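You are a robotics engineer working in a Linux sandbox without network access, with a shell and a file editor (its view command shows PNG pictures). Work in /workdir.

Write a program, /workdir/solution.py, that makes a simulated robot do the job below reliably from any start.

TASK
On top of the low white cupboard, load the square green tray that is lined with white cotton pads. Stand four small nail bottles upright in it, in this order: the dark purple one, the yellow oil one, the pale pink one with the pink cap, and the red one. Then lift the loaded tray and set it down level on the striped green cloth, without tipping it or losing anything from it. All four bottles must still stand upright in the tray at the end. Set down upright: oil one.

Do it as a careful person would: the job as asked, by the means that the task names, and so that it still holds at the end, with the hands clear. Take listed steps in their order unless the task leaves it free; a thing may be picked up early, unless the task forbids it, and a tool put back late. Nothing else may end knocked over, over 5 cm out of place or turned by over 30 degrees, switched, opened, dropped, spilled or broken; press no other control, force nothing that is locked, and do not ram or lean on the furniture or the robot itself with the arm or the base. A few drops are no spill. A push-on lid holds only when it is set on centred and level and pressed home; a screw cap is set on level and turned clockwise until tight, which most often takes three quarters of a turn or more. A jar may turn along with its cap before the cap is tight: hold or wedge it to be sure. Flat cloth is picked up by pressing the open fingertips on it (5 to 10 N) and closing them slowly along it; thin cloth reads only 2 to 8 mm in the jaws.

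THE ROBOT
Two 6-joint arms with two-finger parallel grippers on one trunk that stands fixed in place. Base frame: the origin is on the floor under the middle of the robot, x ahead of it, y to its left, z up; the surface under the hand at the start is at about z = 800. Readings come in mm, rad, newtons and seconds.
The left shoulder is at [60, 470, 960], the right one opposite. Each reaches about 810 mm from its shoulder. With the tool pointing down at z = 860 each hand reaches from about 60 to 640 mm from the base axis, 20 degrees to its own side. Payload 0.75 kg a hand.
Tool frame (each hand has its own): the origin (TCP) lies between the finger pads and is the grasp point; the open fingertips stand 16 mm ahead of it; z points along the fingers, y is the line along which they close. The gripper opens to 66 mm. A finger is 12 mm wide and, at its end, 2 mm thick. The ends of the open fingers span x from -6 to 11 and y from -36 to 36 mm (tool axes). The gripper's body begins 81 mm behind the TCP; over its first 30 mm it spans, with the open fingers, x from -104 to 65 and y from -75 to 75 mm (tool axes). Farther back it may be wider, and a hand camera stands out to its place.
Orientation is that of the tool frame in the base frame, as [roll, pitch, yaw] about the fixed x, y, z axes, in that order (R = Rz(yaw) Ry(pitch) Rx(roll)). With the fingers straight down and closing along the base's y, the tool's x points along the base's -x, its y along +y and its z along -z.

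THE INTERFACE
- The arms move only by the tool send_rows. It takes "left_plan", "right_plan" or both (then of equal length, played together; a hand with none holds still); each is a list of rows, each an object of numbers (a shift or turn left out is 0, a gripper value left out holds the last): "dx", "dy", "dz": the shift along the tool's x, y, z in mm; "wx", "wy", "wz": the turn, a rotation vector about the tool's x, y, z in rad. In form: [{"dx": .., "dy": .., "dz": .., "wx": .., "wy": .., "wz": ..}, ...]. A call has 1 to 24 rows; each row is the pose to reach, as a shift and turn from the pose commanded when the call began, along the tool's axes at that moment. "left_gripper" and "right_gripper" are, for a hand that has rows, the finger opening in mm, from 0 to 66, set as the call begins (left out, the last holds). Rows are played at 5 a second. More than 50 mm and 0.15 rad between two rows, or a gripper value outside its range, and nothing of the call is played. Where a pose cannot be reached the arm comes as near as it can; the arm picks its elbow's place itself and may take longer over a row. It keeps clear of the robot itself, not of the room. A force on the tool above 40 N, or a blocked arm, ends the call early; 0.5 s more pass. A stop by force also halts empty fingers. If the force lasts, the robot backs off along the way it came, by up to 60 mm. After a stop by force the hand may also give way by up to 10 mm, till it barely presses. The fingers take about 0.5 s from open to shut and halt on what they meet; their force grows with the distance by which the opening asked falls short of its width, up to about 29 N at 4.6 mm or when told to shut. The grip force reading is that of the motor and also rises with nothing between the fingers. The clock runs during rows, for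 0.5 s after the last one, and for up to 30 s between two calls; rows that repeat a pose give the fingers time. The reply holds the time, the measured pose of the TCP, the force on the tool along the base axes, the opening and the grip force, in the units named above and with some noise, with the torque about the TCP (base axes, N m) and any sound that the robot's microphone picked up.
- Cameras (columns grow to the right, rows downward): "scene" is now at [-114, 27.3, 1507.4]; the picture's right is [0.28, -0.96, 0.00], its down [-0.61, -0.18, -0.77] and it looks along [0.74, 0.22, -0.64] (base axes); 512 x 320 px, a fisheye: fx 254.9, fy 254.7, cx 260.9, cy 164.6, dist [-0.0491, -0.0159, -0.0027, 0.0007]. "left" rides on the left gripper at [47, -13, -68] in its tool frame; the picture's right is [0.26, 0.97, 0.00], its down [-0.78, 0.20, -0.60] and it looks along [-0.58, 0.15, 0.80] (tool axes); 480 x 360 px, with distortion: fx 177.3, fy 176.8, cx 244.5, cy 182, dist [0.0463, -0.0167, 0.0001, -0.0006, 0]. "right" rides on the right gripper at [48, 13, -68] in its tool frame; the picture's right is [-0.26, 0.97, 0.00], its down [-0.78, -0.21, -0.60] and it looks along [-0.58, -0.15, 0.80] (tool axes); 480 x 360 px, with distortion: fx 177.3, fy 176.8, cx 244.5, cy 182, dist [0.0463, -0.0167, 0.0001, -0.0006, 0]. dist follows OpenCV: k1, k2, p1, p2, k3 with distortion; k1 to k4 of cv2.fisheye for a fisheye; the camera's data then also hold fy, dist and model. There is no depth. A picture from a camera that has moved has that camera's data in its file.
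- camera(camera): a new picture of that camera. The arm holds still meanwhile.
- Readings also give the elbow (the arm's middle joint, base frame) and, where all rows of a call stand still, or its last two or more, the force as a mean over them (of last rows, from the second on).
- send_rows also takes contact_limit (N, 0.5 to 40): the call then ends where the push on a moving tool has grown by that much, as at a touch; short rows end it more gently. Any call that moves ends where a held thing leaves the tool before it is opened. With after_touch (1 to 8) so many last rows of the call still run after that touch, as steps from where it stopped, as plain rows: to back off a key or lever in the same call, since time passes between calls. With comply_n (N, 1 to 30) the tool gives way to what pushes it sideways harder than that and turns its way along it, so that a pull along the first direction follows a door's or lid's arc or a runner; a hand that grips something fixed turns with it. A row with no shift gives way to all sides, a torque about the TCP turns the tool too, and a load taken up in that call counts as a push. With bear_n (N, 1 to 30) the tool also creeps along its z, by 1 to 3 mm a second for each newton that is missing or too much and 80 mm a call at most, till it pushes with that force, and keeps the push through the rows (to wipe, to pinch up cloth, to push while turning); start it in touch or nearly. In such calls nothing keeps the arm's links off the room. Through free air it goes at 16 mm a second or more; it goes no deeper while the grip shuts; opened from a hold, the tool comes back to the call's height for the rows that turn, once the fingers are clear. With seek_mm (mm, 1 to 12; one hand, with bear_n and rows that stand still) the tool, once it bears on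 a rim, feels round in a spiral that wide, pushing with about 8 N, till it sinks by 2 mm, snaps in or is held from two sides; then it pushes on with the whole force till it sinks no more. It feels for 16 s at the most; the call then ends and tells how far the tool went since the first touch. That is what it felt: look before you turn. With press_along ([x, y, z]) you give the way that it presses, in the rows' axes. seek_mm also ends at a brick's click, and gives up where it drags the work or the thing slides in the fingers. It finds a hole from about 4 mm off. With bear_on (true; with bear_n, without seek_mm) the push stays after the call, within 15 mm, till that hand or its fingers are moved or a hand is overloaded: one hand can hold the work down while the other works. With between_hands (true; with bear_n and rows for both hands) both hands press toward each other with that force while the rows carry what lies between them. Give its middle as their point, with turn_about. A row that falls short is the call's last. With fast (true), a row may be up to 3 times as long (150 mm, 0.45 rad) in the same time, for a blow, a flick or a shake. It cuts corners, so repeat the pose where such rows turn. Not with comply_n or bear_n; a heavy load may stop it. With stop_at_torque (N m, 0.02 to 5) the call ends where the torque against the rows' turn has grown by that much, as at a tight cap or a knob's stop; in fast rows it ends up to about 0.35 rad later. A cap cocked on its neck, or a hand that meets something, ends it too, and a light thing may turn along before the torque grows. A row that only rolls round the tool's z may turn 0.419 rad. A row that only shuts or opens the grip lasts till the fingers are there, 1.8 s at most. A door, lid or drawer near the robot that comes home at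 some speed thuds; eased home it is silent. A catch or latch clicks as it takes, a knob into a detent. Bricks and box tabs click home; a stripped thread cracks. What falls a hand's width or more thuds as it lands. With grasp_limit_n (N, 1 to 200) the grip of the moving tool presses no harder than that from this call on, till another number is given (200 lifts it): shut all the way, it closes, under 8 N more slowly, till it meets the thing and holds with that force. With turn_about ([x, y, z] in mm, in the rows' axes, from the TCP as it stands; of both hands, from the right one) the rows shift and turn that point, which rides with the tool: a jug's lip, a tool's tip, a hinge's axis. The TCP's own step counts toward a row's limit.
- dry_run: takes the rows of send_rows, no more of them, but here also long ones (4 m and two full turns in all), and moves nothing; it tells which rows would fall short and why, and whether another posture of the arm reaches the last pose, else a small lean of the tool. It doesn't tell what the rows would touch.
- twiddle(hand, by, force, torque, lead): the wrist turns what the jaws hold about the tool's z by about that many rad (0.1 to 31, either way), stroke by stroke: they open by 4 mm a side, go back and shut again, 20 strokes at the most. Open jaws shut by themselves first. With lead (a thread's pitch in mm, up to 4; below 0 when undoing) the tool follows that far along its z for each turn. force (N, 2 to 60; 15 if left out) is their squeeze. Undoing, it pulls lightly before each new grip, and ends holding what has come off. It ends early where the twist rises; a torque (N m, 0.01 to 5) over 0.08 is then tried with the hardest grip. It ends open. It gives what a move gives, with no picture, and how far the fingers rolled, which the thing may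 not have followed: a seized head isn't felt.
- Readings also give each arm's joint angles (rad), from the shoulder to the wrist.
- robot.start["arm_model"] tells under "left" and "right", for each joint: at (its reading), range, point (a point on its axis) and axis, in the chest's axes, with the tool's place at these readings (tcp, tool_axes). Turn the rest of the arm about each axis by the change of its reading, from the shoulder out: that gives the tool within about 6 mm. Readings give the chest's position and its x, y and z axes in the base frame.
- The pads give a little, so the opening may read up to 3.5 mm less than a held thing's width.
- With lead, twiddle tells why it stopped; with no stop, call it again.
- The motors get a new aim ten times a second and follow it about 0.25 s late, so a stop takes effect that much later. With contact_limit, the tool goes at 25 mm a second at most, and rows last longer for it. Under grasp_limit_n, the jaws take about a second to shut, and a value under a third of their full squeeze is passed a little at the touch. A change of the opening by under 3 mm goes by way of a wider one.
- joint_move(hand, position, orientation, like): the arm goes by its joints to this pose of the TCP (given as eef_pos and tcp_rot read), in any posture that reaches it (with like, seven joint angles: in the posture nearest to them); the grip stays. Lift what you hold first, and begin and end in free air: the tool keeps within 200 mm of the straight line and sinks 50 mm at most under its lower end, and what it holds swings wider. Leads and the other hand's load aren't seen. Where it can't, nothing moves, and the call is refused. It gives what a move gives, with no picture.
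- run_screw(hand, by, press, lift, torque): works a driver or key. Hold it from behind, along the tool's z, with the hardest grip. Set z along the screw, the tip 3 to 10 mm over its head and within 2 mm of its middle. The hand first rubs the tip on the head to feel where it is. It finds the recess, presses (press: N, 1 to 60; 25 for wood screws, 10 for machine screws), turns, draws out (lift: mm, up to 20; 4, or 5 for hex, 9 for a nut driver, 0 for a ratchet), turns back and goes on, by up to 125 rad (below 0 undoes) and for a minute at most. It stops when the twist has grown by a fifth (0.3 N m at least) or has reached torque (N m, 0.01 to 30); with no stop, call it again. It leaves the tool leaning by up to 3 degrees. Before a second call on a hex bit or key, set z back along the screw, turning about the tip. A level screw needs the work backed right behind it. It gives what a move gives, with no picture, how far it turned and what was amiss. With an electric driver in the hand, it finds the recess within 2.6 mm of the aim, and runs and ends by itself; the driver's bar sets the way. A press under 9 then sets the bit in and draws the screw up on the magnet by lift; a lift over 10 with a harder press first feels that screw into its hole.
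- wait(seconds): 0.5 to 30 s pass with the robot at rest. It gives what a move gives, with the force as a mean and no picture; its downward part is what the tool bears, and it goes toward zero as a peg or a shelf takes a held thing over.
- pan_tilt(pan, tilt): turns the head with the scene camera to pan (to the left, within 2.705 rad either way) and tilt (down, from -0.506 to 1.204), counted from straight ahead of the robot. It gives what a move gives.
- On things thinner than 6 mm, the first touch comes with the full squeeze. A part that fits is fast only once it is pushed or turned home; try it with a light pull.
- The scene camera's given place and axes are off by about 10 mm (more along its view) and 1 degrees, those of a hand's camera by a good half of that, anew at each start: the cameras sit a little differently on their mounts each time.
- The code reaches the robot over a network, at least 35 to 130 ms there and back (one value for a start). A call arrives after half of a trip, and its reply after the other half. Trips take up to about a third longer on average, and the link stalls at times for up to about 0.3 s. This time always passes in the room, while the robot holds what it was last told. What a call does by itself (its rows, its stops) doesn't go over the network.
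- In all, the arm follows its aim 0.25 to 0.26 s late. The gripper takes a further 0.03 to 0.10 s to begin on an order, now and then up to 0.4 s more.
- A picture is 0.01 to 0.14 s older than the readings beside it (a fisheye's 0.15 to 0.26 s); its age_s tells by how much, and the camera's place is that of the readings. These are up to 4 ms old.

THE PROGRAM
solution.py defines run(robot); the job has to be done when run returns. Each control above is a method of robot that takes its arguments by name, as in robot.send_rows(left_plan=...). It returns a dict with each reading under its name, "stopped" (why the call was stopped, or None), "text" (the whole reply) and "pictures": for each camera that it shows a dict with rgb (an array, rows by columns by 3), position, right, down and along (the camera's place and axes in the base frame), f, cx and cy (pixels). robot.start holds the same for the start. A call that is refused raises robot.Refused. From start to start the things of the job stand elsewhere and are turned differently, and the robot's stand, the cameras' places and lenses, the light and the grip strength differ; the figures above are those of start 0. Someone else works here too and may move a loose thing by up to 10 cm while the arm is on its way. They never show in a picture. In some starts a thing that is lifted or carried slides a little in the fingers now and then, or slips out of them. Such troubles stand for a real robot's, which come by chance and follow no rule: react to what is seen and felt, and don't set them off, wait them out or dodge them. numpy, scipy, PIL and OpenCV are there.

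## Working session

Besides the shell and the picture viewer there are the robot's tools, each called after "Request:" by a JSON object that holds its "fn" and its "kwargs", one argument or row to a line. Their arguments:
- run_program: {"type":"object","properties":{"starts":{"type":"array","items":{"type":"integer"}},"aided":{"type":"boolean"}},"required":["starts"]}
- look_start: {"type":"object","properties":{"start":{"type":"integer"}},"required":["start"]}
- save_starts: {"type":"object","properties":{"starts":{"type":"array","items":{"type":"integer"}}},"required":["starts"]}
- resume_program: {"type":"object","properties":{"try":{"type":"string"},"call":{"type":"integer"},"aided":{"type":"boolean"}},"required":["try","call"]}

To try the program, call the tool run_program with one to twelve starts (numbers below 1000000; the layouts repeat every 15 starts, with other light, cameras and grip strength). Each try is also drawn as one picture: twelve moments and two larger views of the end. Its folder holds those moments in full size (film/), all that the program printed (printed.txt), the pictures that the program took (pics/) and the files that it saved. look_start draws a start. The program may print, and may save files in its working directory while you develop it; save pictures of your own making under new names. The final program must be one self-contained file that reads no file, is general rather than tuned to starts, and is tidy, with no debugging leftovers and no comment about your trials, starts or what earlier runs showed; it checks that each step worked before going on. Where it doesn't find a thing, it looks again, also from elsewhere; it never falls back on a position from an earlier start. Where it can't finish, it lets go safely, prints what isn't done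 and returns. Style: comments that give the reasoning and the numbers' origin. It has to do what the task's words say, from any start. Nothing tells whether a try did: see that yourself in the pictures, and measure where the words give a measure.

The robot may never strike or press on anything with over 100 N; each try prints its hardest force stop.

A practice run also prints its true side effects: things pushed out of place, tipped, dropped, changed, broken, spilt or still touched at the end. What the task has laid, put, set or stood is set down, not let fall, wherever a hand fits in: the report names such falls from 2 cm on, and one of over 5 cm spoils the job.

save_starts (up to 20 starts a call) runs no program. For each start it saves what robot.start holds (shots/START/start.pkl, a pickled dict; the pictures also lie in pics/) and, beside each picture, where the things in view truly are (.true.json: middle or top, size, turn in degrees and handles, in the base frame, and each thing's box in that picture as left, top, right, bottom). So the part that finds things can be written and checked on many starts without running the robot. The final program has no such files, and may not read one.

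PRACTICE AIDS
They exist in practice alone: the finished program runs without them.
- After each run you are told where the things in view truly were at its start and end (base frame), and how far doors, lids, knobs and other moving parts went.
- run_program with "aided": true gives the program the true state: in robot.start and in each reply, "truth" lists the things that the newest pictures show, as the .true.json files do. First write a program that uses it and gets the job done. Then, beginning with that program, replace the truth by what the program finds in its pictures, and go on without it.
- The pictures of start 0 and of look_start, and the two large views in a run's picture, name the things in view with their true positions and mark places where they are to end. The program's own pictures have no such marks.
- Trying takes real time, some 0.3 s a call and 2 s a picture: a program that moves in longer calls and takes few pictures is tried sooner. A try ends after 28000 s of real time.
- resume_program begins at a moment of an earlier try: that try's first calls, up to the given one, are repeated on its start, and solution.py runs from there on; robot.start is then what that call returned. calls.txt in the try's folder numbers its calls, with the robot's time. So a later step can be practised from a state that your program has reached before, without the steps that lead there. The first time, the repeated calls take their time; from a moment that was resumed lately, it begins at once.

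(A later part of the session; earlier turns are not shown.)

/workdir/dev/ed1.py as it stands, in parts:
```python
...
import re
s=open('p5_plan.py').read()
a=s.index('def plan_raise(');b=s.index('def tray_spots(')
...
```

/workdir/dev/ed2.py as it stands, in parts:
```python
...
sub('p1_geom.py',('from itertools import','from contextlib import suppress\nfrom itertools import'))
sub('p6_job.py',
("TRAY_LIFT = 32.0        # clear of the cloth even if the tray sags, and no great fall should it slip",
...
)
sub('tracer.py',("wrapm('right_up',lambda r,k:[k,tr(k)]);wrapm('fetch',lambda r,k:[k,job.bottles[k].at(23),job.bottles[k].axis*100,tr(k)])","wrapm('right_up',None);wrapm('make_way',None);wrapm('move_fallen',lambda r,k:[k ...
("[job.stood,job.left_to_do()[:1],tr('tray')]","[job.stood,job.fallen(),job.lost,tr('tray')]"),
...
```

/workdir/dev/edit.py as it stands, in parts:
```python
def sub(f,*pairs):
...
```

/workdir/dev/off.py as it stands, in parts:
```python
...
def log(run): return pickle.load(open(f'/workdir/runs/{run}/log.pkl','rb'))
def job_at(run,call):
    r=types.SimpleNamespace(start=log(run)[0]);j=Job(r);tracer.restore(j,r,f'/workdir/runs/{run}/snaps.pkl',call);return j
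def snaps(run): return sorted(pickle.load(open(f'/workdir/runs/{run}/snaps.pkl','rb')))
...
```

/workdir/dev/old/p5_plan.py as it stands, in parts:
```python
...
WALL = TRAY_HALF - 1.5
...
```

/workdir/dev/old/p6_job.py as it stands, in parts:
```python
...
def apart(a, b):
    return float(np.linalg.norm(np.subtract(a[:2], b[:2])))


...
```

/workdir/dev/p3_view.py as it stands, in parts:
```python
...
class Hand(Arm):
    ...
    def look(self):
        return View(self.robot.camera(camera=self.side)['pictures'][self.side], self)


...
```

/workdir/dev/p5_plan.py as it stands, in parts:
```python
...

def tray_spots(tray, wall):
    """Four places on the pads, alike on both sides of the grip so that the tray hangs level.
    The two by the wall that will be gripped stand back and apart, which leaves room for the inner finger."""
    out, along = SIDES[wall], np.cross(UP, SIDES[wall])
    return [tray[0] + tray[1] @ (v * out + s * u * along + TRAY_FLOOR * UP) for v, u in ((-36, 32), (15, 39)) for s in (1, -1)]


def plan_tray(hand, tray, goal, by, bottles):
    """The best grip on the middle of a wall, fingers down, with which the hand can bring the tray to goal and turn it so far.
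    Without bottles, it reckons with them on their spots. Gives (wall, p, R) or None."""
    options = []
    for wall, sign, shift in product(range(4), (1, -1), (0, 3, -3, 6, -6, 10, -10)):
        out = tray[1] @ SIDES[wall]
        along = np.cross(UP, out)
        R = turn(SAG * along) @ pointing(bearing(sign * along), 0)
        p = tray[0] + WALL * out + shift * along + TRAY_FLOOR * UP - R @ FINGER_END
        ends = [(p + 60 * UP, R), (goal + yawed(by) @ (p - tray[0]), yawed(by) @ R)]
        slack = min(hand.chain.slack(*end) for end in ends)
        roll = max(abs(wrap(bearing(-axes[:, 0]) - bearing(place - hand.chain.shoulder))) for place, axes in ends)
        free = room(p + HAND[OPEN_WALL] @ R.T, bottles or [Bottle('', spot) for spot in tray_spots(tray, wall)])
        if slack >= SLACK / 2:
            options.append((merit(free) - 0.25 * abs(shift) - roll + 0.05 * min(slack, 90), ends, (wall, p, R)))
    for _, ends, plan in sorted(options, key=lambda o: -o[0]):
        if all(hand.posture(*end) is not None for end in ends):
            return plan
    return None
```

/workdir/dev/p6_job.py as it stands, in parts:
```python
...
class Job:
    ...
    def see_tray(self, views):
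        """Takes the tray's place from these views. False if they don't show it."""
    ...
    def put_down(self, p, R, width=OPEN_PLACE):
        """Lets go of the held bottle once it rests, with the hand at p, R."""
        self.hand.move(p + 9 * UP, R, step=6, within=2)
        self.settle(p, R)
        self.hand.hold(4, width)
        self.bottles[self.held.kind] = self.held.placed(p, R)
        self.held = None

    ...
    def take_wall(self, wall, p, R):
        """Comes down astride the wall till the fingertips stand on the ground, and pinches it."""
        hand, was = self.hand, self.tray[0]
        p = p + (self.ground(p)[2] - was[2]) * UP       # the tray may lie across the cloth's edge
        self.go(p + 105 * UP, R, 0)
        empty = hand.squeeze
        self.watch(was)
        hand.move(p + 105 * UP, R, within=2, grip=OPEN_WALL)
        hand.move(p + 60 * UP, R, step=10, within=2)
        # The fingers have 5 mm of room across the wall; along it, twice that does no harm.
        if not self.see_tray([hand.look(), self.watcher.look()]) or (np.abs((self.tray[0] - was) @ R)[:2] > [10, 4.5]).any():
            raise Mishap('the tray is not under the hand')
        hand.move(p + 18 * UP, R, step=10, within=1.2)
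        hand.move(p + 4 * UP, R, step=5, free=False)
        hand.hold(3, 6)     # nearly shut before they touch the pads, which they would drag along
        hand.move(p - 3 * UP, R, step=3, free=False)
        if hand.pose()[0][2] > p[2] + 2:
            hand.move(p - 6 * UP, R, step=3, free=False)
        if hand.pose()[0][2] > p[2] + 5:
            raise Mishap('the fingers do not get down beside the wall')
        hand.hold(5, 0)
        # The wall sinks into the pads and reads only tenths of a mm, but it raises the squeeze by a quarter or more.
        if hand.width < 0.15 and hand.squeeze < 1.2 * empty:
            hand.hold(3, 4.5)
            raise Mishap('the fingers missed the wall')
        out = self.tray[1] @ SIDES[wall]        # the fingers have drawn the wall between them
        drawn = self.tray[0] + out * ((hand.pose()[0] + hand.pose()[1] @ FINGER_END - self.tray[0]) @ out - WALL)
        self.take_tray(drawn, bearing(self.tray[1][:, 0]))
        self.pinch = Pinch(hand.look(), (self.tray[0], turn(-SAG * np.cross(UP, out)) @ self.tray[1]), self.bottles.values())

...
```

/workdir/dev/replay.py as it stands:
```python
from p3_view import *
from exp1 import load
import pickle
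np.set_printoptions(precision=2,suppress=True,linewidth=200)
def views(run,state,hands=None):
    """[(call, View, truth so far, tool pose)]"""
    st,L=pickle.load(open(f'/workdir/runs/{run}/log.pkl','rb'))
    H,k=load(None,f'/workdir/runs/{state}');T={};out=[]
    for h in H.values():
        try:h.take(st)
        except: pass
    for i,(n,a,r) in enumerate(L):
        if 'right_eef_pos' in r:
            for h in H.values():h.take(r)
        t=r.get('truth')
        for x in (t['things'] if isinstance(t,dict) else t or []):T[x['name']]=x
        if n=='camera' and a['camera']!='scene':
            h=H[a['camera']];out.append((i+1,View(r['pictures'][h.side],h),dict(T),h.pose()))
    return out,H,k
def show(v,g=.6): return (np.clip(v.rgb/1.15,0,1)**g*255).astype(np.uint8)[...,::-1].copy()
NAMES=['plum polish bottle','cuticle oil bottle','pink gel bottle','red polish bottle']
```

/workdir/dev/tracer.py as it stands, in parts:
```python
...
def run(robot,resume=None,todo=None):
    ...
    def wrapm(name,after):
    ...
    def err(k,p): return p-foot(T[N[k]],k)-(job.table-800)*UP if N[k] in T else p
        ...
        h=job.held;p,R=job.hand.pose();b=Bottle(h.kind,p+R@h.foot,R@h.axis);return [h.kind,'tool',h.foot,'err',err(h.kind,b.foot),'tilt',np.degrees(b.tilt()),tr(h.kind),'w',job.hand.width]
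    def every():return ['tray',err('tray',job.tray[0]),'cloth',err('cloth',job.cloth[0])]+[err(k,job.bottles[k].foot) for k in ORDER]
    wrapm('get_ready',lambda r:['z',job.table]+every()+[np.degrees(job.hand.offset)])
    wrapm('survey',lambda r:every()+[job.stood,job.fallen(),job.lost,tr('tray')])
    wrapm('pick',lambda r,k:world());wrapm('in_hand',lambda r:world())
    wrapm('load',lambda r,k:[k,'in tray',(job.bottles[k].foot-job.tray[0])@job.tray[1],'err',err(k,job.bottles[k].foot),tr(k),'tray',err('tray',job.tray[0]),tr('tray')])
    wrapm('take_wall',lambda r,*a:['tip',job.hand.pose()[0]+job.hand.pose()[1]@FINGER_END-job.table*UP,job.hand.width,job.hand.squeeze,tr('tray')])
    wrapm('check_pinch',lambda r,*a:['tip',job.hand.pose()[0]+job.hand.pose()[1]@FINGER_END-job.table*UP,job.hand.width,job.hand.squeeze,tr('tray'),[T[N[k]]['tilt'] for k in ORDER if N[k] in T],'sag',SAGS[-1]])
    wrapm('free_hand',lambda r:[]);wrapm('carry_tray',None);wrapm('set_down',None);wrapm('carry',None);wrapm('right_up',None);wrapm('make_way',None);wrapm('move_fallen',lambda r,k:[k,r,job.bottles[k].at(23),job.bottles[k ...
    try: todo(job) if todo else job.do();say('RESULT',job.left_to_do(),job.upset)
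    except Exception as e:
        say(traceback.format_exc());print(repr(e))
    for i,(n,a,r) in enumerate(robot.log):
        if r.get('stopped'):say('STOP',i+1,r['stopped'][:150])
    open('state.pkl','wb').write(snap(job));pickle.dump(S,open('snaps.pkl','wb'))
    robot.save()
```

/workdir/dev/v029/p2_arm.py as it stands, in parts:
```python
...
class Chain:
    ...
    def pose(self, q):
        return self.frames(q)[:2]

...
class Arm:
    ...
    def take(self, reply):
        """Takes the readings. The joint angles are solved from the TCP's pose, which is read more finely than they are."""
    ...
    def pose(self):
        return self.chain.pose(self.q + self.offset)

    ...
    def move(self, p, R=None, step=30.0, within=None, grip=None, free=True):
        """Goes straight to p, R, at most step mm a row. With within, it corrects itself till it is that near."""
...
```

Request:
{"fn": "run_program", "kwargs": {
  "starts": [2002,7007],
  "aided": true
}}

```text
start 2002: the program ran to its end; ended at 4 s after 2 calls; force stops 0; side effects: none; picture: runs/038_start2002/film.png
truly, at the start (base frame, mm): plum polish bottle middle [595.0, -140.0, 823.0], turned -90.0 degrees; pad tray top [477.0, -70.0, 804.0], turned 128.0 degrees; cuticle oil bottle middle [595.0, -40.0, 823.0], turned -90.0 degrees; pink gel bottle middle [550.0, 50.0, 823.0], turned -90.0 degrees; red polish bottle middle [440.0, 60.0, 823.0], turned -90.0 degrees; cotton pad tray middle [477.0, -70.0, 806.0], turned 128.0 degrees; small terry cloth middle [477.0, -302.0, 803.0], its own corners [[378.0, -198.0, 803.0], [372.0, -396.0, 803.0], [571.0, -402.0, 803.0], [577.0, -205.0, 803.0]], 100% lying open; spray bottle trigger middle [413.0, 260.0, 1025.0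], turned to -0.0 degrees (shut 0.0, open 20.0); red polish brush middle [440.0, 60.0, 841.0], turned -90.0 degrees; cotton pad middle [429.0, -66.0, 802.0], its own corners [[468.0, -68.0, 802.0], [432.0, -33.0, 802.0], [391.0, -63.0, 802.0], [427.0, -99.0, 802.0]], 100% lying open; cotton pad middle [467.0, -112.0, 802.0], its own corners [[505.0, -117.0, 802.0], [471.0, -79.0, 802.0], [429.0, -108.0, 802.0], [463.0, -145.0, 802.0]], 100% lying open; spray bottle middle [450.0, 260.0, 935.0], turned 0.0 degrees; cotton pad middle [477.0, -28.0, 802.0], its own corners [[515.0, -34.0, 802.0], [483.0, 5.0, 802.0], [439.0, -21.0, 802.0], [471.0, -61.0, 802.0]], 100% lying open; cotton pad middle [514.0, -75.0, 802.0], its own corners [[551.0, -83.0, 802.0], [522.0, -42.0, 802.0], [477.0, -66.0, 802.0], [506.0, -107.0, 802.0]], 100% lying open; pink gel brush middle [550.0, 50.0, 841.0], turned -90.0 degrees; plum polish brush middle [595.0, -140.0, 841.0], turned -90.0 degrees
truly, at the end (base frame, mm): pad tray top [477.0, -70.0, 804.0], turned 128.0 degrees; cuticle oil bottle middle [595.0, -40.0, 823.0], turned -90.0 degrees; pink gel bottle middle [550.0, 50.0, 823.0], turned -90.0 degrees; red polish bottle middle [440.0, 60.0, 823.0], turned -90.0 degrees; cotton pad tray middle [477.0, -70.0, 806.0], turned 128.0 degrees; small terry cloth middle [477.0, -302.0, 803.0], its own corners [[378.0, -198.0, 803.0], [372.0, -396.0, 803.0], [571.0, -402.0, 803.0], [577.0, -205.0, 803.0]], 100% lying open; spray bottle trigger middle [413.0, 260.0, 1025.0], turned to -0.0 degrees (shut 0.0, open 20.0); red polish brush middle [440.0, 60.0, 841.0], turned -90.0 degrees; cotton pad middle [429.0, -66.0, 802.0], its own corners [[468.0, -68.0, 802.0], [432.0, -33.0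, 802.0], [391.0, -63.0, 802.0], [427.0, -99.0, 802.0]], 100% lying open; cotton pad middle [467.0, -112.0, 802.0], its own corners [[505.0, -117.0, 802.0], [471.0, -79.0, 802.0], [429.0, -108.0, 802.0], [463.0, -145.0, 802.0]], 100% lying open; spray bottle middle [450.0, 260.0, 935.0], turned 0.0 degrees; cotton pad middle [477.0, -28.0, 802.0], its own corners [[515.0, -34.0, 802.0], [483.0, 5.0, 802.0], [439.0, -21.0, 802.0], [471.0, -61.0, 802.0]], 100% lying open; cotton pad middle [514.0, -75.0, 802.0], its own corners [[551.0, -83.0, 802.0], [522.0, -42.0, 802.0], [477.0, -66.0, 802.0], [506.0, -107.0, 802.0]], 100% lying open; pink gel brush middle [550.0, 50.0, 841.0], turned -90.0 degrees; cuticle oil brush middle [595.0, -40.0, 841.0], turned -90.0 degrees; hand cream tube middle [670.0, -100.0, 865.0], turned 90.0 degrees
truly, parts that move: spray bottle trigger turns from 0 (shut) to 20 (open) degrees: -0 at the start, -0 to -0 on the way, -0 at the end
22.9 0.0
22.3 0.0

start 7007: the program ran to its end; ended at 4 s after 2 calls; force stops 0; side effects: none; picture: runs/038_start7007/film.png
truly, at the start (base frame, mm): plum polish bottle middle [545.0, -90.0, 823.0], turned -90.0 degrees; pad tray top [411.0, -8.0, 804.0], turned -90.0 degrees; cuticle oil bottle middle [545.0, 10.0, 823.0], turned -90.0 degrees; pink gel bottle middle [500.0, 100.0, 823.0], turned -90.0 degrees; red polish bottle middle [390.0, 110.0, 823.0], turned -90.0 degrees; cotton pad tray middle [411.0, -8.0, 806.0], turned -90.0 degrees; small terry cloth middle [427.0, -252.0, 803.0], its own corners [[328.0, -148.0, 803.0], [322.0, -346.0, 803.0], [521.0, -352.0, 803.0], [527.0, -155.0, 803.0]], 100% lying open; spray bottle trigger middle [363.0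, 310.0, 1025.0], turned to -0.0 degrees (shut 0.0, open 20.0); red polish brush middle [390.0, 110.0, 841.0], turned -90.0 degrees; spray bottle middle [400.0, 310.0, 935.0], turned 0.0 degrees; pink gel brush middle [500.0, 100.0, 841.0], turned -90.0 degrees; cotton pad middle [385.0, 18.0, 802.0], its own corners [[361.0, 48.0, 802.0], [359.0, -2.0, 802.0], [409.0, -11.0, 802.0], [410.0, 39.0, 802.0]], 100% lying open; cotton pad middle [445.0, 19.0, 802.0], its own corners [[418.0, 46.0, 802.0], [422.0, -4.0, 802.0], [472.0, -8.0, 802.0], [469.0, 43.0, 802.0]], 100% lying open; cotton pad middle [386.0, -42.0, 802.0], its own corners [[360.0, -13.0, 802.0], [361.0, -64.0, 802.0], [411.0, -70.0, 802.0], [410.0, -19.0, 802.0]], 100% lying open; cuticle oil brush middle [545.0, 10.0, 841.0], turned -90.0 degrees; lid middle [620.0, 190.0, 927.0], turned -90.0 degrees
truly, at the end (base frame, mm): pad tray top [411.0, -8.0, 804.0], turned -90.0 degrees; cuticle oil bottle middle [545.0, 10.0, 823.0], turned -90.0 degrees; pink gel bottle middle [500.0, 100.0, 823.0], turned -90.0 degrees; red polish bottle middle [390.0, 110.0, 823.0], turned -90.0 degrees; cotton pad tray middle [411.0, -8.0, 806.0], turned -90.0 degrees; small terry cloth middle [427.0, -252.0, 803.0], its own corners [[328.0, -148.0, 803.0], [322.0, -346.0, 803.0], [521.0, -352.0, 803.0], [527.0, -155.0, 803.0]], 100% lying open; spray bottle trigger middle [363.0, 310.0, 1025.0], turned to -0.0 degrees (shut 0.0, open 20.0); red polish brush middle [390.0, 110.0, 841.0], turned -90.0 degrees; spray bottle middle [400.0, 310.0, 935.0], turned 0.0 degrees; pink gel brush middle [500.0, 100.0, 841.0], turned -90.0 degrees; cotton pad middle [385.0, 18.0, 802.0], its own corners [[361.0, 48.0, 802.0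], [359.0, -2.0, 802.0], [409.0, -11.0, 802.0], [410.0, 39.0, 802.0]], 100% lying open; cotton pad middle [445.0, 19.0, 802.0], its own corners [[418.0, 46.0, 802.0], [422.0, -4.0, 802.0], [472.0, -8.0, 802.0], [469.0, 43.0, 802.0]], 100% lying open; cotton pad middle [386.0, -42.0, 802.0], its own corners [[360.0, -13.0, 802.0], [361.0, -64.0, 802.0], [411.0, -70.0, 802.0], [410.0, -19.0, 802.0]], 100% lying open; cuticle oil brush middle [545.0, 10.0, 841.0], turned -90.0 degrees; lid middle [620.0, 190.0, 927.0], turned -90.0 degrees; cotton pad middle [446.0, -41.0, 802.0], its own corners [[417.0, -15.0, 802.0], [423.0, -65.0, 802.0], [474.0, -66.0, 802.0], [468.0, -16.0, 802.0]], 100% lying open
truly, parts that move: spray bottle trigger turns from 0 (shut) to 20 (open) degrees: -0 at the start, -0 to -0 on the way, -0 at the end
18.5 0.0
18.8 0.0
```

```bash
cd /workdir/dev && cat > an54.py <<'E'
from off import *
import glob
for run in '028_start22 028_start23 033_start10010 033_start9009 036_start10010 037_start24 037_start25 037_start26 037_start28'.split():
    L=log(run)[1]
    for i,(n,a,r) in enumerate(L):
        if n=='send_rows' and a.get('right_gripper')==6:
            c=min(s for s in snaps(run) if s>i);j=job_at(run,c);out=[]
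            for n,a,r in L[i-2:i+7]:
                if 'right_eef_pos' in r:
                    j.hand.take(r);p,R=j.hand.pose();out.append('%.1f(w%.1f f%.0f z%.0f)'%((p+R@FINGER_END)[2]-j.table,r['right_grip_width'],r['right_finger_force'],r['right_force'][2]))
            e=[r['right_finger_force'] for n,a,r in L[i-9:i] if n=='send_rows' and r['right_grip_width']<.2]
            print(run[4:],i,'empty',e[:1],' '.join(out))
    log.cache_clear()
E
python3 an54.py
```

```text
start22 139 empty [17.0] 19.9(w13.0 f0 z-2) 7.7(w13.0 f0 z-2) 7.9(w6.0 f0 z-2) 3.2(w6.0 f0 z2) 3.4(w0.4 f23 z1) 30.1(w0.8 f23 z-6) 37.0(w0.8 f23 z-1)
start23 156 empty [26.0] 20.2(w13.0 f0 z-3) 6.7(w13.0 f0 z-3) 6.7(w6.0 f0 z-0) 2.7(w6.0 f0 z-0) 3.0(w0.3 f33 z0) 31.1(w0.4 f33 z-3) 35.8(w0.4 f33 z-2)
start10010 147 empty [25.9] 19.2(w13.1 f0 z-2) 6.1(w13.1 f0 z-2) 5.9(w6.1 f0 z-2) 4.6(w6.1 f0 z-1) 4.7(w6.1 f1 z1) 5.0(w0.3 f33 z6) 33.0(w0.3 f33 z-4) 33.6(w0.3 f32 z-4)
start9009 153 empty [] 18.7(w13.0 f0 z-2) 6.5(w13.0 f0 z-2) 6.6(w6.0 f0 z-1) 2.2(w6.0 f0 z3) 2.6(w0.4 f31 z3) 32.4(w0.6 f32 z-3) 31.9(w0.6 f31 z-3)
start10010 424 empty [] 21.7(w13.1 f0 z0) 6.6(w13.1 f0 z-0) 6.5(w6.1 f0 z-2) 4.4(w6.1 f0 z5) 4.6(w6.1 f0 z1) 4.7(w0.3 f33 z4) 36.6(w0.3 f33 z-3)
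start24 220 empty [24.7] 26.0(w13.0 f0 z-1) 11.5(w13.0 f0 z-0) 11.5(w6.1 f0 z-0) 4.4(w6.1 f0 z-2) 4.6(w0.2 f33 z-1) 40.1(w0.4 f34 z-5) 40.7(w0.4 f33 z-2)
start24 265 empty [24.3] 25.4(w13.0 f0 z-2) 11.7(w13.0 f0 z-2) 11.8(w6.1 f0 z-1) 8.1(w5.9 f0 z2) 8.3(w0.2 f33 z5) 45.6(w0.4 f33 z-4) 39.8(w0.4 f33 z-3)
start25 169 empty [25.7] 25.1(w13.0 f0 z-1) 11.1(w13.0 f0 z-2) 11.2(w6.0 f0 z-1) 5.2(w6.0 f0 z-1) 5.4(w0.5 f33 z0) 39.2(w0.0 f26 z3) 101.2(w0.0 f26 z-3) 101.6(w0.0 f26 z-2)
start25 201 empty [25.9] 19.0(w13.0 f0 z-0) 4.3(w13.0 f0 z-2) 4.6(w6.0 f0 z-2) 3.8(w6.0 f0 z3) 4.3(w0.5 f33 z4) 37.5(w0.5 f33 z-4) 35.9(w0.5 f33 z-4)
start26 186 empty [] 25.2(w13.0 f0 z-3) 10.8(w13.0 f0 z-0) 10.3(w6.1 f0 z-1) 5.4(w6.1 f0 z-2) 5.6(w0.4 f21 z-0) 42.0(w2.2 f20 z-6) 13.5(w0.7 f21 z-1)
start26 224 empty [16.7] 20.8(w13.0 f0 z0) 8.2(w13.0 f0 z-3) 6.4(w6.1 f0 z-1) 3.4(w6.1 f0 z0) 3.5(w0.7 f21 z-0) 38.2(w1.1 f21 z-4) 37.0(w2.9 f21 z-5)
start26 271 empty [] 25.5(w13.0 f0 z-2) 12.1(w13.0 f0 z-1) 12.0(w6.1 f0 z-0) 7.1(w6.1 f0 z0) 7.2(w0.7 f21 z0) 42.1(w1.4 f21 z-6) 41.7(w1.4 f21 z-5)
start28 195 empty [] 22.3(w12.9 f0 z-0) 6.4(w12.9 f0 z-2) 6.8(w5.9 f0 z-3) 2.7(w5.9 f0 z-1) 3.3(w0.4 f33 z0) 38.7(w0.4 f33 z-6) 38.2(w0.4 f32 z-6)
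start28 243 empty [] 26.0(w12.9 f0 z-1) 10.5(w12.9 f0 z-3) 10.8(w5.9 f0 z-2) 6.3(w5.9 f0 z-2) 6.4(w0.4 f33 z0) 41.7(w0.4 f33 z-4) 36.7(w0.4 f33 z-5)
```

```bash
cd /workdir/dev && mkdir -p v038 && cp p?_*.py v038/ && python3 - <<'E'
from edit import sub
sub('p5_plan.py',
(('def tray_spots(tray, wall):','def plan_tray('),'''def tray_spots(tray, wall):
    """Four places, alike on both sides of the grip so that the tray hangs level. The load pries the fingers open by its moment
    about the gripped wall, so the bottles crowd round the inner finger: 5 mm or more from it and from the walls, 9 from each other."""
    out, along = SIDES[wall], np.cross(UP, SIDES[wall])
    return [tray[0] + tray[1] @ ((WALL - back) * out + s * aside * along + TRAY_FLOOR * UP)
            for back, aside in ((58, 21.5), (24, 41.5)) for s in (1, -1)]


'''),
('(0, 3, -3, 6, -6, 10, -10)','np.arange(-9, 10, 1.5)'))
sub('p6_job.py',
('''        hand.move(p - 3 * UP, R, step=3, free=False)
        if hand.pose()[0][2] > p[2] + 2:
            hand.move(p - 6 * UP, R, step=3, free=False)
''','''        for depth in (3, 6, 9):     # till they sink no more: the wall is low, and each mm of it counts against the tray's weight
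            z = hand.pose()[0][2]
            hand.move(p - depth * UP, R, step=3, free=False)
            if z - hand.pose()[0][2] < 1:
                break
'''),
('self.hand.move(p + 9 * UP, R, step=6, within=2)','self.hand.move(p + TRAY_HIGH * UP, R, step=6, within=2)'),
('''        # The fingers have 5 mm of room across the wall; along it, twice that does no harm.
        if not self.see_tray([hand.look(), self.watcher.look()]) or (np.abs((self.tray[0] - was) @ R)[:2] > [10, 4.5]).any():
''','''        # The fingers have 5 mm of room across the wall, and as much between the bottles.
        if not self.see_tray([hand.look(), self.watcher.look()]) or np.abs((self.tray[0] - was) @ R).max() > 4.5:
'''))
sub('p6_job.py',('np.abs((self.tray[0] - was) @ R).max() > 4.5','apart(self.tray[0], was) > 4.5'))
sub('tracer.py',("wrapm('free_hand',","wrapm('see_tray',lambda r,v:[r,len(v),err('tray',job.tray[0])]);wrapm('free_hand',"))
E
sed -i "s/wrapm('see_tray',lambda r,v:/wrapm('see_tray',lambda r,v:/" tracer.py; OMP_NUM_THREADS=1 python3 an52.py "[((58,21.5),(24,41.5))]"; ./full.sh
```

```text
((58, 21.5), (24, 41.5)) moment 164
  wall  [7.6 6.6 7.6 7.6 7.6 6.6 6.6 7.6 6.6 7.6 7.6 7.6 7.6 7.6 7.6]
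  shift [ 4.5 -6.   4.5  4.5  4.5 -6.  -6.   4.5 -6.   4.5  4.5  4.5  4.5  4.5  4.5]
  place [10.2 10.7 10.4  9.5 12.3 12.4 12.9 12.2 11.2 11.9 10.3 10.2 12.5 11.6 12.1] hops 0.0
```

Request:
{"fn": "run_program", "kwargs": {
  "starts": [26,7007,22,27],
  "aided": true
}}

```text
start 26: the program ran to its end; ended at 394 s after 208 calls; force stops 0; side effects: none; picture: runs/039_start26/film.png
truly, at the start (base frame, mm): plum polish bottle middle [545.0, -90.0, 823.0], turned -90.0 degrees; pad tray top [436.0, -75.0, 804.0], turned -1.0 degrees; cuticle oil bottle middle [545.0, 10.0, 823.0], turned -90.0 degrees; pink gel bottle middle [500.0, 100.0, 823.0], turned -90.0 degrees; red polish bottle middle [390.0, 110.0, 823.0], turned -90.0 degrees; cotton pad tray middle [436.0, -75.0, 806.0], turned -1.0 degrees; small terry cloth middle [427.0, -252.0, 803.0], its own corners [[328.0, -148.0, 803.0], [322.0, -346.0, 803.0], [521.0, -352.0, 803.0], [527.0, -155.0, 803.0]], 100% lying open; cotton pad middle [409.0, -101.0, 802.0], its own corners [[379.0, -124.0, 802.0], [429.0, -127.0, 802.0], [439.0, -77.0, 802.0], [389.0, -75.0, 802.0]], 100% lying open; red polish brush middle [390.0, 110.0, 841.0], turned -90.0 degrees; cotton pad middle [410.0, -40.0, 802.0], its own corners [[382.0, -67.0, 802.0], [432.0, -64.0, 802.0], [437.0, -14.0, 802.0], [386.0, -17.0, 802.0]], 100% lying open; spray bottle trigger middle [363.0, 310.0, 1025.0], turned to -0.0 degrees (shut 0.0, open 20.0); cotton pad middle [469.0, -101.0, 802.0], its own corners [[440.0, -127.0, 802.0], [491.0, -126.0, 802.0], [498.0, -76.0, 802.0], [447.0, -76.0, 802.0]], 100% lying open; plum polish brush middle [545.0, -90.0, 841.0], turned -90.0 degrees; cotton pad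 middle [469.0, -41.0, 802.0], its own corners [[443.0, -69.0, 802.0], [493.0, -64.0, 802.0], [495.0, -13.0, 802.0], [445.0, -18.0, 802.0]], 100% lying open; cuticle oil brush middle [545.0, 10.0, 841.0], turned -90.0 degrees; pink gel brush middle [500.0, 100.0, 841.0], turned -90.0 degrees
truly, at the end (base frame, mm): plum polish bottle middle [387.0, -290.0, 830.0], turned -88.0 degrees; pad tray top [427.0, -249.0, 809.0], turned 0.0 degrees; cuticle oil bottle middle [423.0, -271.0, 830.0], turned -104.0 degrees; pink gel bottle middle [391.0, -208.0, 830.0], turned -105.0 degrees; red polish bottle middle [421.0, -226.0, 830.0], turned -57.0 degrees; cotton pad tray middle [427.0, -249.0, 811.0], turned 0.0 degrees; small terry cloth middle [427.0, -252.0, 803.0], its own corners [[328.0, -148.0, 803.0], [322.0, -346.0, 803.0], [521.0, -352.0, 803.0], [527.0, -155.0, 803.0]], 100% lying open; plum polish brush middle [387.0, -290.0, 848.0], turned -88.0 degrees; cuticle oil brush middle [423.0, -271.0, 848.0], turned -104.0 degrees; pink gel brush middle [391.0, -208.0, 848.0], turned -105.0 degrees; red polish brush middle [421.0, -226.0, 848.0], turned -57.0 degrees; spray bottle middle [400.0, 310.0, 935.0], turned 0.0 degrees; cotton pad middle [400.0, -276.0, 807.0], its own corners [[370.0, -300.0, 806.0], [421.0, -302.0, 807.0], [430.0, -252.0, 807.0], [379.0, -250.0, 807.0]], 100% lying open; cotton pad middle [400.0, -216.0, 807.0], its own corners [[373.0, -243.0, 807.0], [423.0, -240.0, 807.0], [427.0, -189.0, 807.0], [377.0, -192.0, 807.0]], 100% lying open; cotton pad middle [463.0, -275.0, 807.0], its own corners [[436.0, -302.0, 807.0], [486.0, -299.0, 807.0], [490.0, -249.0, 807.0], [440.0, -252.0, 807.0]], 100% lying open; cotton pad middle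 [461.0, -215.0, 807.0], its own corners [[435.0, -244.0, 807.0], [485.0, -237.0, 807.0], [486.0, -186.0, 807.0], [436.0, -193.0, 807.0]], 100% lying open
truly, parts that move: spray bottle trigger turns from 0 (shut) to 20 (open) degrees: -0 at the start, -0 to -0 on the way, -0 at the end; body lotion pump bottle pump slides from 0 (shut) to 13 (open) mm: -0 at the start, -0 to -0 on the way, -0 at the end
A step failed: the purple bottle has slid to the end of its cap.
A step failed: the purple bottle has slipped out.
The four bottles stand in the tray, and the tray stands on the cloth.

start 7007: the program ran to its end; ended at 339 s after 180 calls; force stops 0; side effects: none; picture: runs/039_start7007/film.png
truly, at the start (base frame, mm): plum polish bottle middle [545.0, -90.0, 823.0], turned -90.0 degrees; pad tray top [411.0, -8.0, 804.0], turned -90.0 degrees; cuticle oil bottle middle [545.0, 10.0, 823.0], turned -90.0 degrees; pink gel bottle middle [500.0, 100.0, 823.0], turned -90.0 degrees; red polish bottle middle [390.0, 110.0, 823.0], turned -90.0 degrees; cotton pad tray middle [411.0, -8.0, 806.0], turned -90.0 degrees; small terry cloth middle [427.0, -252.0, 803.0], its own corners [[328.0, -148.0, 803.0], [322.0, -346.0, 803.0], [521.0, -352.0, 803.0], [527.0, -155.0, 803.0]], 100% lying open; spray bottle trigger middle [363.0, 310.0, 1025.0], turned to -0.0 degrees (shut 0.0, open 20.0); red polish brush middle [390.0, 110.0, 841.0], turned -90.0 degrees; spray bottle middle [400.0, 310.0, 935.0], turned 0.0 degrees; pink gel brush middle [500.0, 100.0, 841.0], turned -90.0 degrees; cotton pad middle [385.0, 18.0, 802.0], its own corners [[361.0, 48.0, 802.0], [359.0, -2.0, 802.0], [409.0, -11.0, 802.0], [410.0, 39.0, 802.0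]], 100% lying open; cotton pad middle [445.0, 19.0, 802.0], its own corners [[418.0, 46.0, 802.0], [422.0, -4.0, 802.0], [472.0, -8.0, 802.0], [469.0, 43.0, 802.0]], 100% lying open; cotton pad middle [386.0, -42.0, 802.0], its own corners [[360.0, -13.0, 802.0], [361.0, -64.0, 802.0], [411.0, -70.0, 802.0], [410.0, -19.0, 802.0]], 100% lying open; cuticle oil brush middle [545.0, 10.0, 841.0], turned -90.0 degrees; lid middle [620.0, 190.0, 927.0], turned -90.0 degrees
truly, at the end (base frame, mm): plum polish bottle middle [384.0, -286.0, 830.0], turned -75.0 degrees; pad tray top [424.0, -244.0, 809.0], turned -90.0 degrees; cuticle oil bottle middle [419.0, -266.0, 830.0], turned -98.0 degrees; pink gel bottle middle [385.0, -201.0, 830.0], turned -99.0 degrees; red polish bottle middle [418.0, -222.0, 830.0], turned -52.0 degrees; cotton pad tray middle [424.0, -244.0, 811.0], turned -90.0 degrees; small terry cloth middle [427.0, -252.0, 803.0], its own corners [[328.0, -148.0, 803.0], [322.0, -346.0, 803.0], [521.0, -352.0, 803.0], [527.0, -155.0, 803.0]], 100% lying open; spray bottle trigger middle [363.0, 310.0, 1025.0], turned to -0.0 degrees (shut 0.0, open 20.0); plum polish brush middle [384.0, -286.0, 848.0], turned -75.0 degrees; cuticle oil brush middle [419.0, -266.0, 848.0], turned -98.0 degrees; pink gel brush middle [385.0, -201.0, 848.0], turned -99.0 degrees; red polish brush middle [418.0, -222.0, 848.0], turned -52.0 degrees; spray bottle middle [400.0, 310.0, 935.0], turned 0.0 degrees; cotton pad middle [398.0, -279.0, 807.0], its own corners [[372.0, -250.0, 807.0], [373.0, -301.0, 807.0], [424.0, -307.0, 807.0], [423.0, -257.0, 807.0]], 100% lying open; cotton pad middle [398.0, -218.0, 807.0], its own corners [[373.0, -189.0, 807.0],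 [372.0, -239.0, 807.0], [422.0, -248.0, 807.0], [423.0, -198.0, 807.0]], 100% lying open; cotton pad middle [459.0, -278.0, 807.0], its own corners [[432.0, -251.0, 807.0], [435.0, -301.0, 807.0], [486.0, -305.0, 807.0], [482.0, -255.0, 807.0]], 100% lying open
truly, parts that move: spray bottle trigger turns from 0 (shut) to 20 (open) degrees: -0 at the start, -0 to -0 on the way, -0 at the end; body lotion pump bottle pump slides from 0 (shut) to 13 (open) mm: -0 at the start, -0 to -0 on the way, -0 at the end
The four bottles stand in the tray, and the tray stands on the cloth.

start 22: the program ran to its end; ended at 328 s after 172 calls; force stops 0; side effects: none; picture: runs/039_start22/film.png
truly, at the start (base frame, mm): plum polish bottle middle [595.0, -140.0, 823.0], turned -90.0 degrees; pad tray top [477.0, -70.0, 804.0], turned 128.0 degrees; cuticle oil bottle middle [595.0, -40.0, 823.0], turned -90.0 degrees; pink gel bottle middle [550.0, 50.0, 823.0], turned -90.0 degrees; red polish bottle middle [440.0, 60.0, 823.0], turned -90.0 degrees; cotton pad tray middle [477.0, -70.0, 806.0], turned 128.0 degrees; small terry cloth middle [477.0, -302.0, 803.0], its own corners [[378.0, -198.0, 803.0], [372.0, -396.0, 803.0], [571.0, -402.0, 803.0], [577.0, -205.0, 803.0]], 100% lying open; spray bottle trigger middle [413.0, 260.0, 1025.0], turned to -0.0 degrees (shut 0.0, open 20.0); red polish brush middle [440.0, 60.0, 841.0], turned -90.0 degrees; spray bottle middle [450.0, 260.0, 935.0], turned 0.0 degrees; cotton pad middle [429.0, -66.0, 802.0], its own corners [[468.0, -68.0, 802.0], [432.0, -33.0, 802.0], [391.0, -63.0, 802.0], [427.0, -99.0, 802.0]], 100% lying open; cotton pad middle [467.0, -113.0, 802.0], its own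 corners [[505.0, -117.0, 802.0], [471.0, -80.0, 802.0], [429.0, -108.0, 802.0], [463.0, -145.0, 802.0]], 100% lying open; pink gel brush middle [550.0, 50.0, 841.0], turned -90.0 degrees; cotton pad middle [477.0, -28.0, 802.0], its own corners [[514.0, -35.0, 802.0], [483.0, 5.0, 802.0], [439.0, -21.0, 802.0], [471.0, -61.0, 802.0]], 100% lying open; cotton pad middle [514.0, -75.0, 802.0], its own corners [[551.0, -83.0, 802.0], [522.0, -43.0, 802.0], [477.0, -66.0, 802.0], [506.0, -107.0, 802.0]], 100% lying open; plum polish brush middle [595.0, -140.0, 841.0], turned -90.0 degrees
truly, at the end (base frame, mm): plum polish bottle middle [448.0, -346.0, 830.0], turned -104.0 degrees; pad tray top [476.0, -297.0, 809.0], turned 103.0 degrees; cuticle oil bottle middle [465.0, -277.0, 830.0], turned -110.0 degrees; pink gel bottle middle [479.0, -317.0, 830.0], turned -84.0 degrees; red polish bottle middle [429.0, -267.0, 830.0], turned -122.0 degrees; cotton pad tray middle [476.0, -297.0, 811.0], turned 103.0 degrees; small terry cloth middle [478.0, -302.0, 803.0], its own corners [[378.0, -198.0, 803.0], [373.0, -395.0, 803.0], [571.0, -402.0, 803.0], [577.0, -205.0, 803.0]], 100% lying open; spray bottle trigger middle [413.0, 260.0, 1025.0], turned to -0.0 degrees (shut 0.0, open 20.0); plum polish brush middle [448.0, -346.0, 848.0], turned -104.0 degrees; red polish brush middle [429.0, -267.0, 848.0], turned -122.0 degrees; pink gel brush middle [479.0, -317.0, 848.0], turned -84.0 degrees; cuticle oil brush middle [465.0, -277.0, 848.0], turned -110.0 degrees; cotton pad middle [447.0, -331.0, 807.0], its own corners [[479.0, -353.0, 807.0], [465.0, -305.0, 807.0], [417.0, -309.0, 807.0], [429.0, -357.0, 807.0]], 100% lying open; spray bottle middle [450.0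, 260.0, 935.0], turned 0.0 degrees; cotton pad middle [434.0, -273.0, 807.0], its own corners [[468.0, -291.0, 807.0], [451.0, -244.0, 807.0], [402.0, -254.0, 807.0], [418.0, -302.0, 807.0]], 100% lying open; cotton pad middle [507.0, -318.0, 807.0], its own corners [[537.0, -342.0, 807.0], [528.0, -293.0, 807.0], [477.0, -295.0, 807.0], [487.0, -345.0, 807.0]], 100% lying open
truly, parts that move: spray bottle trigger turns from 0 (shut) to 20 (open) degrees: -0 at the start, -0 to -0 on the way, -0 at the end; body lotion pump bottle pump slides from 0 (shut) to 13 (open) mm: -0 at the start, -0 to -0 on the way, -0 at the end
The four bottles stand in the tray, and the tray stands on the cloth.

start 27: the program ran to its end; ended at 340 s after 186 calls; force stops 0; side effects: none; picture: runs/039_start27/film.png
truly, at the start (base frame, mm): plum polish bottle middle [495.0, -90.0, 823.0], turned -90.0 degrees; pad tray top [377.0, -17.0, 804.0], turned 98.0 degrees; cuticle oil bottle middle [495.0, 10.0, 823.0], turned -90.0 degrees; pink gel bottle middle [450.0, 100.0, 823.0], turned -90.0 degrees; red polish bottle middle [340.0, 110.0, 823.0], turned -90.0 degrees; cotton pad tray middle [377.0, -17.0, 806.0], turned 98.0 degrees; small terry cloth middle [377.0, -252.0, 803.0], its own corners [[278.0, -148.0, 803.0], [272.0, -346.0, 803.0], [471.0, -352.0, 803.0], [477.0, -155.0, 803.0]], 100% lying open; red polish brush middle [340.0, 110.0, 841.0], turned -90.0 degrees; spray bottle trigger middle [313.0, 310.0, 1025.0], turned to -0.0 degrees (shut 0.0, open 20.0); pink gel brush middle [450.0, 100.0, 841.0], turned -90.0 degrees; spray bottle middle [350.0, 310.0, 935.0], turned 0.0 degrees; cotton pad middle [338.0, 11.0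, 802.0], its own corners [[370.0, -11.0, 802.0], [358.0, 38.0, 802.0], [307.0, 33.0, 802.0], [320.0, -16.0, 802.0]], 100% lying open; cotton pad middle [398.0, 19.0, 802.0], its own corners [[427.0, -6.0, 802.0], [420.0, 44.0, 802.0], [369.0, 44.0, 802.0], [377.0, -6.0, 802.0]], 100% lying open; cuticle oil brush middle [495.0, 10.0, 841.0], turned -90.0 degrees; lid middle [570.0, 190.0, 927.0], turned -90.0 degrees; cotton pad middle [346.0, -48.0, 802.0], its own corners [[377.0, -72.0, 802.0], [367.0, -22.0, 802.0], [316.0, -25.0, 802.0], [326.0, -74.0, 802.0]], 100% lying open
truly, at the end (base frame, mm): plum polish bottle middle [333.0, -288.0, 830.0], turned -87.0 degrees; pad tray top [376.0, -248.0, 809.0], turned 90.0 degrees; cuticle oil bottle middle [369.0, -268.0, 830.0], turned -105.0 degrees; pink gel bottle middle [337.0, -203.0, 830.0], turned -92.0 degrees; red polish bottle middle [370.0, -227.0, 830.0], turned -45.0 degrees; cotton pad tray middle [376.0, -248.0, 811.0], turned 90.0 degrees; small terry cloth middle [377.0, -252.0, 803.0], its own corners [[278.0, -148.0, 803.0], [272.0, -346.0, 803.0], [471.0, -352.0, 803.0], [477.0, -155.0, 803.0]], 100% lying open; spray bottle trigger middle [313.0, 310.0, 1025.0], turned to -0.0 degrees (shut 0.0, open 20.0); plum polish brush middle [333.0, -288.0, 848.0], turned -87.0 degrees; cuticle oil brush middle [369.0, -268.0, 848.0], turned -105.0 degrees; red polish brush middle [370.0, -227.0, 848.0], turned -45.0 degrees; pink gel brush middle [337.0, -203.0, 848.0], turned -92.0 degrees; spray bottle middle [350.0, 310.0, 935.0], turned 0.0 degrees; cotton pad middle [339.0, -275.0, 807.0], its own corners [[363.0, -304.0, 807.0], [362.0, -254.0, 807.0], [317.0, -245.0, 807.0], [313.0, -295.0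, 807.0]], 100% lying open; cotton pad middle [342.0, -215.0, 807.0], its own corners [[370.0, -241.0, 807.0], [365.0, -191.0, 807.0], [314.0, -188.0, 807.0], [319.0, -239.0, 807.0]], 100% lying open; cotton pad middle [400.0, -277.0, 808.0], its own corners [[424.0, -308.0, 807.0], [427.0, -257.0, 807.0], [377.0, -247.0, 807.0], [374.0, -298.0, 807.0]], 100% lying open
truly, parts that move: spray bottle trigger turns from 0 (shut) to 20 (open) degrees: -0 at the start, -0 to -0 on the way, -0 at the end; body lotion pump bottle pump slides from 0 (shut) to 13 (open) mm: -0 at the start, -0 to -0 on the way, -0 at the end
The four bottles stand in the tray, and the tray stands on the cloth.
```

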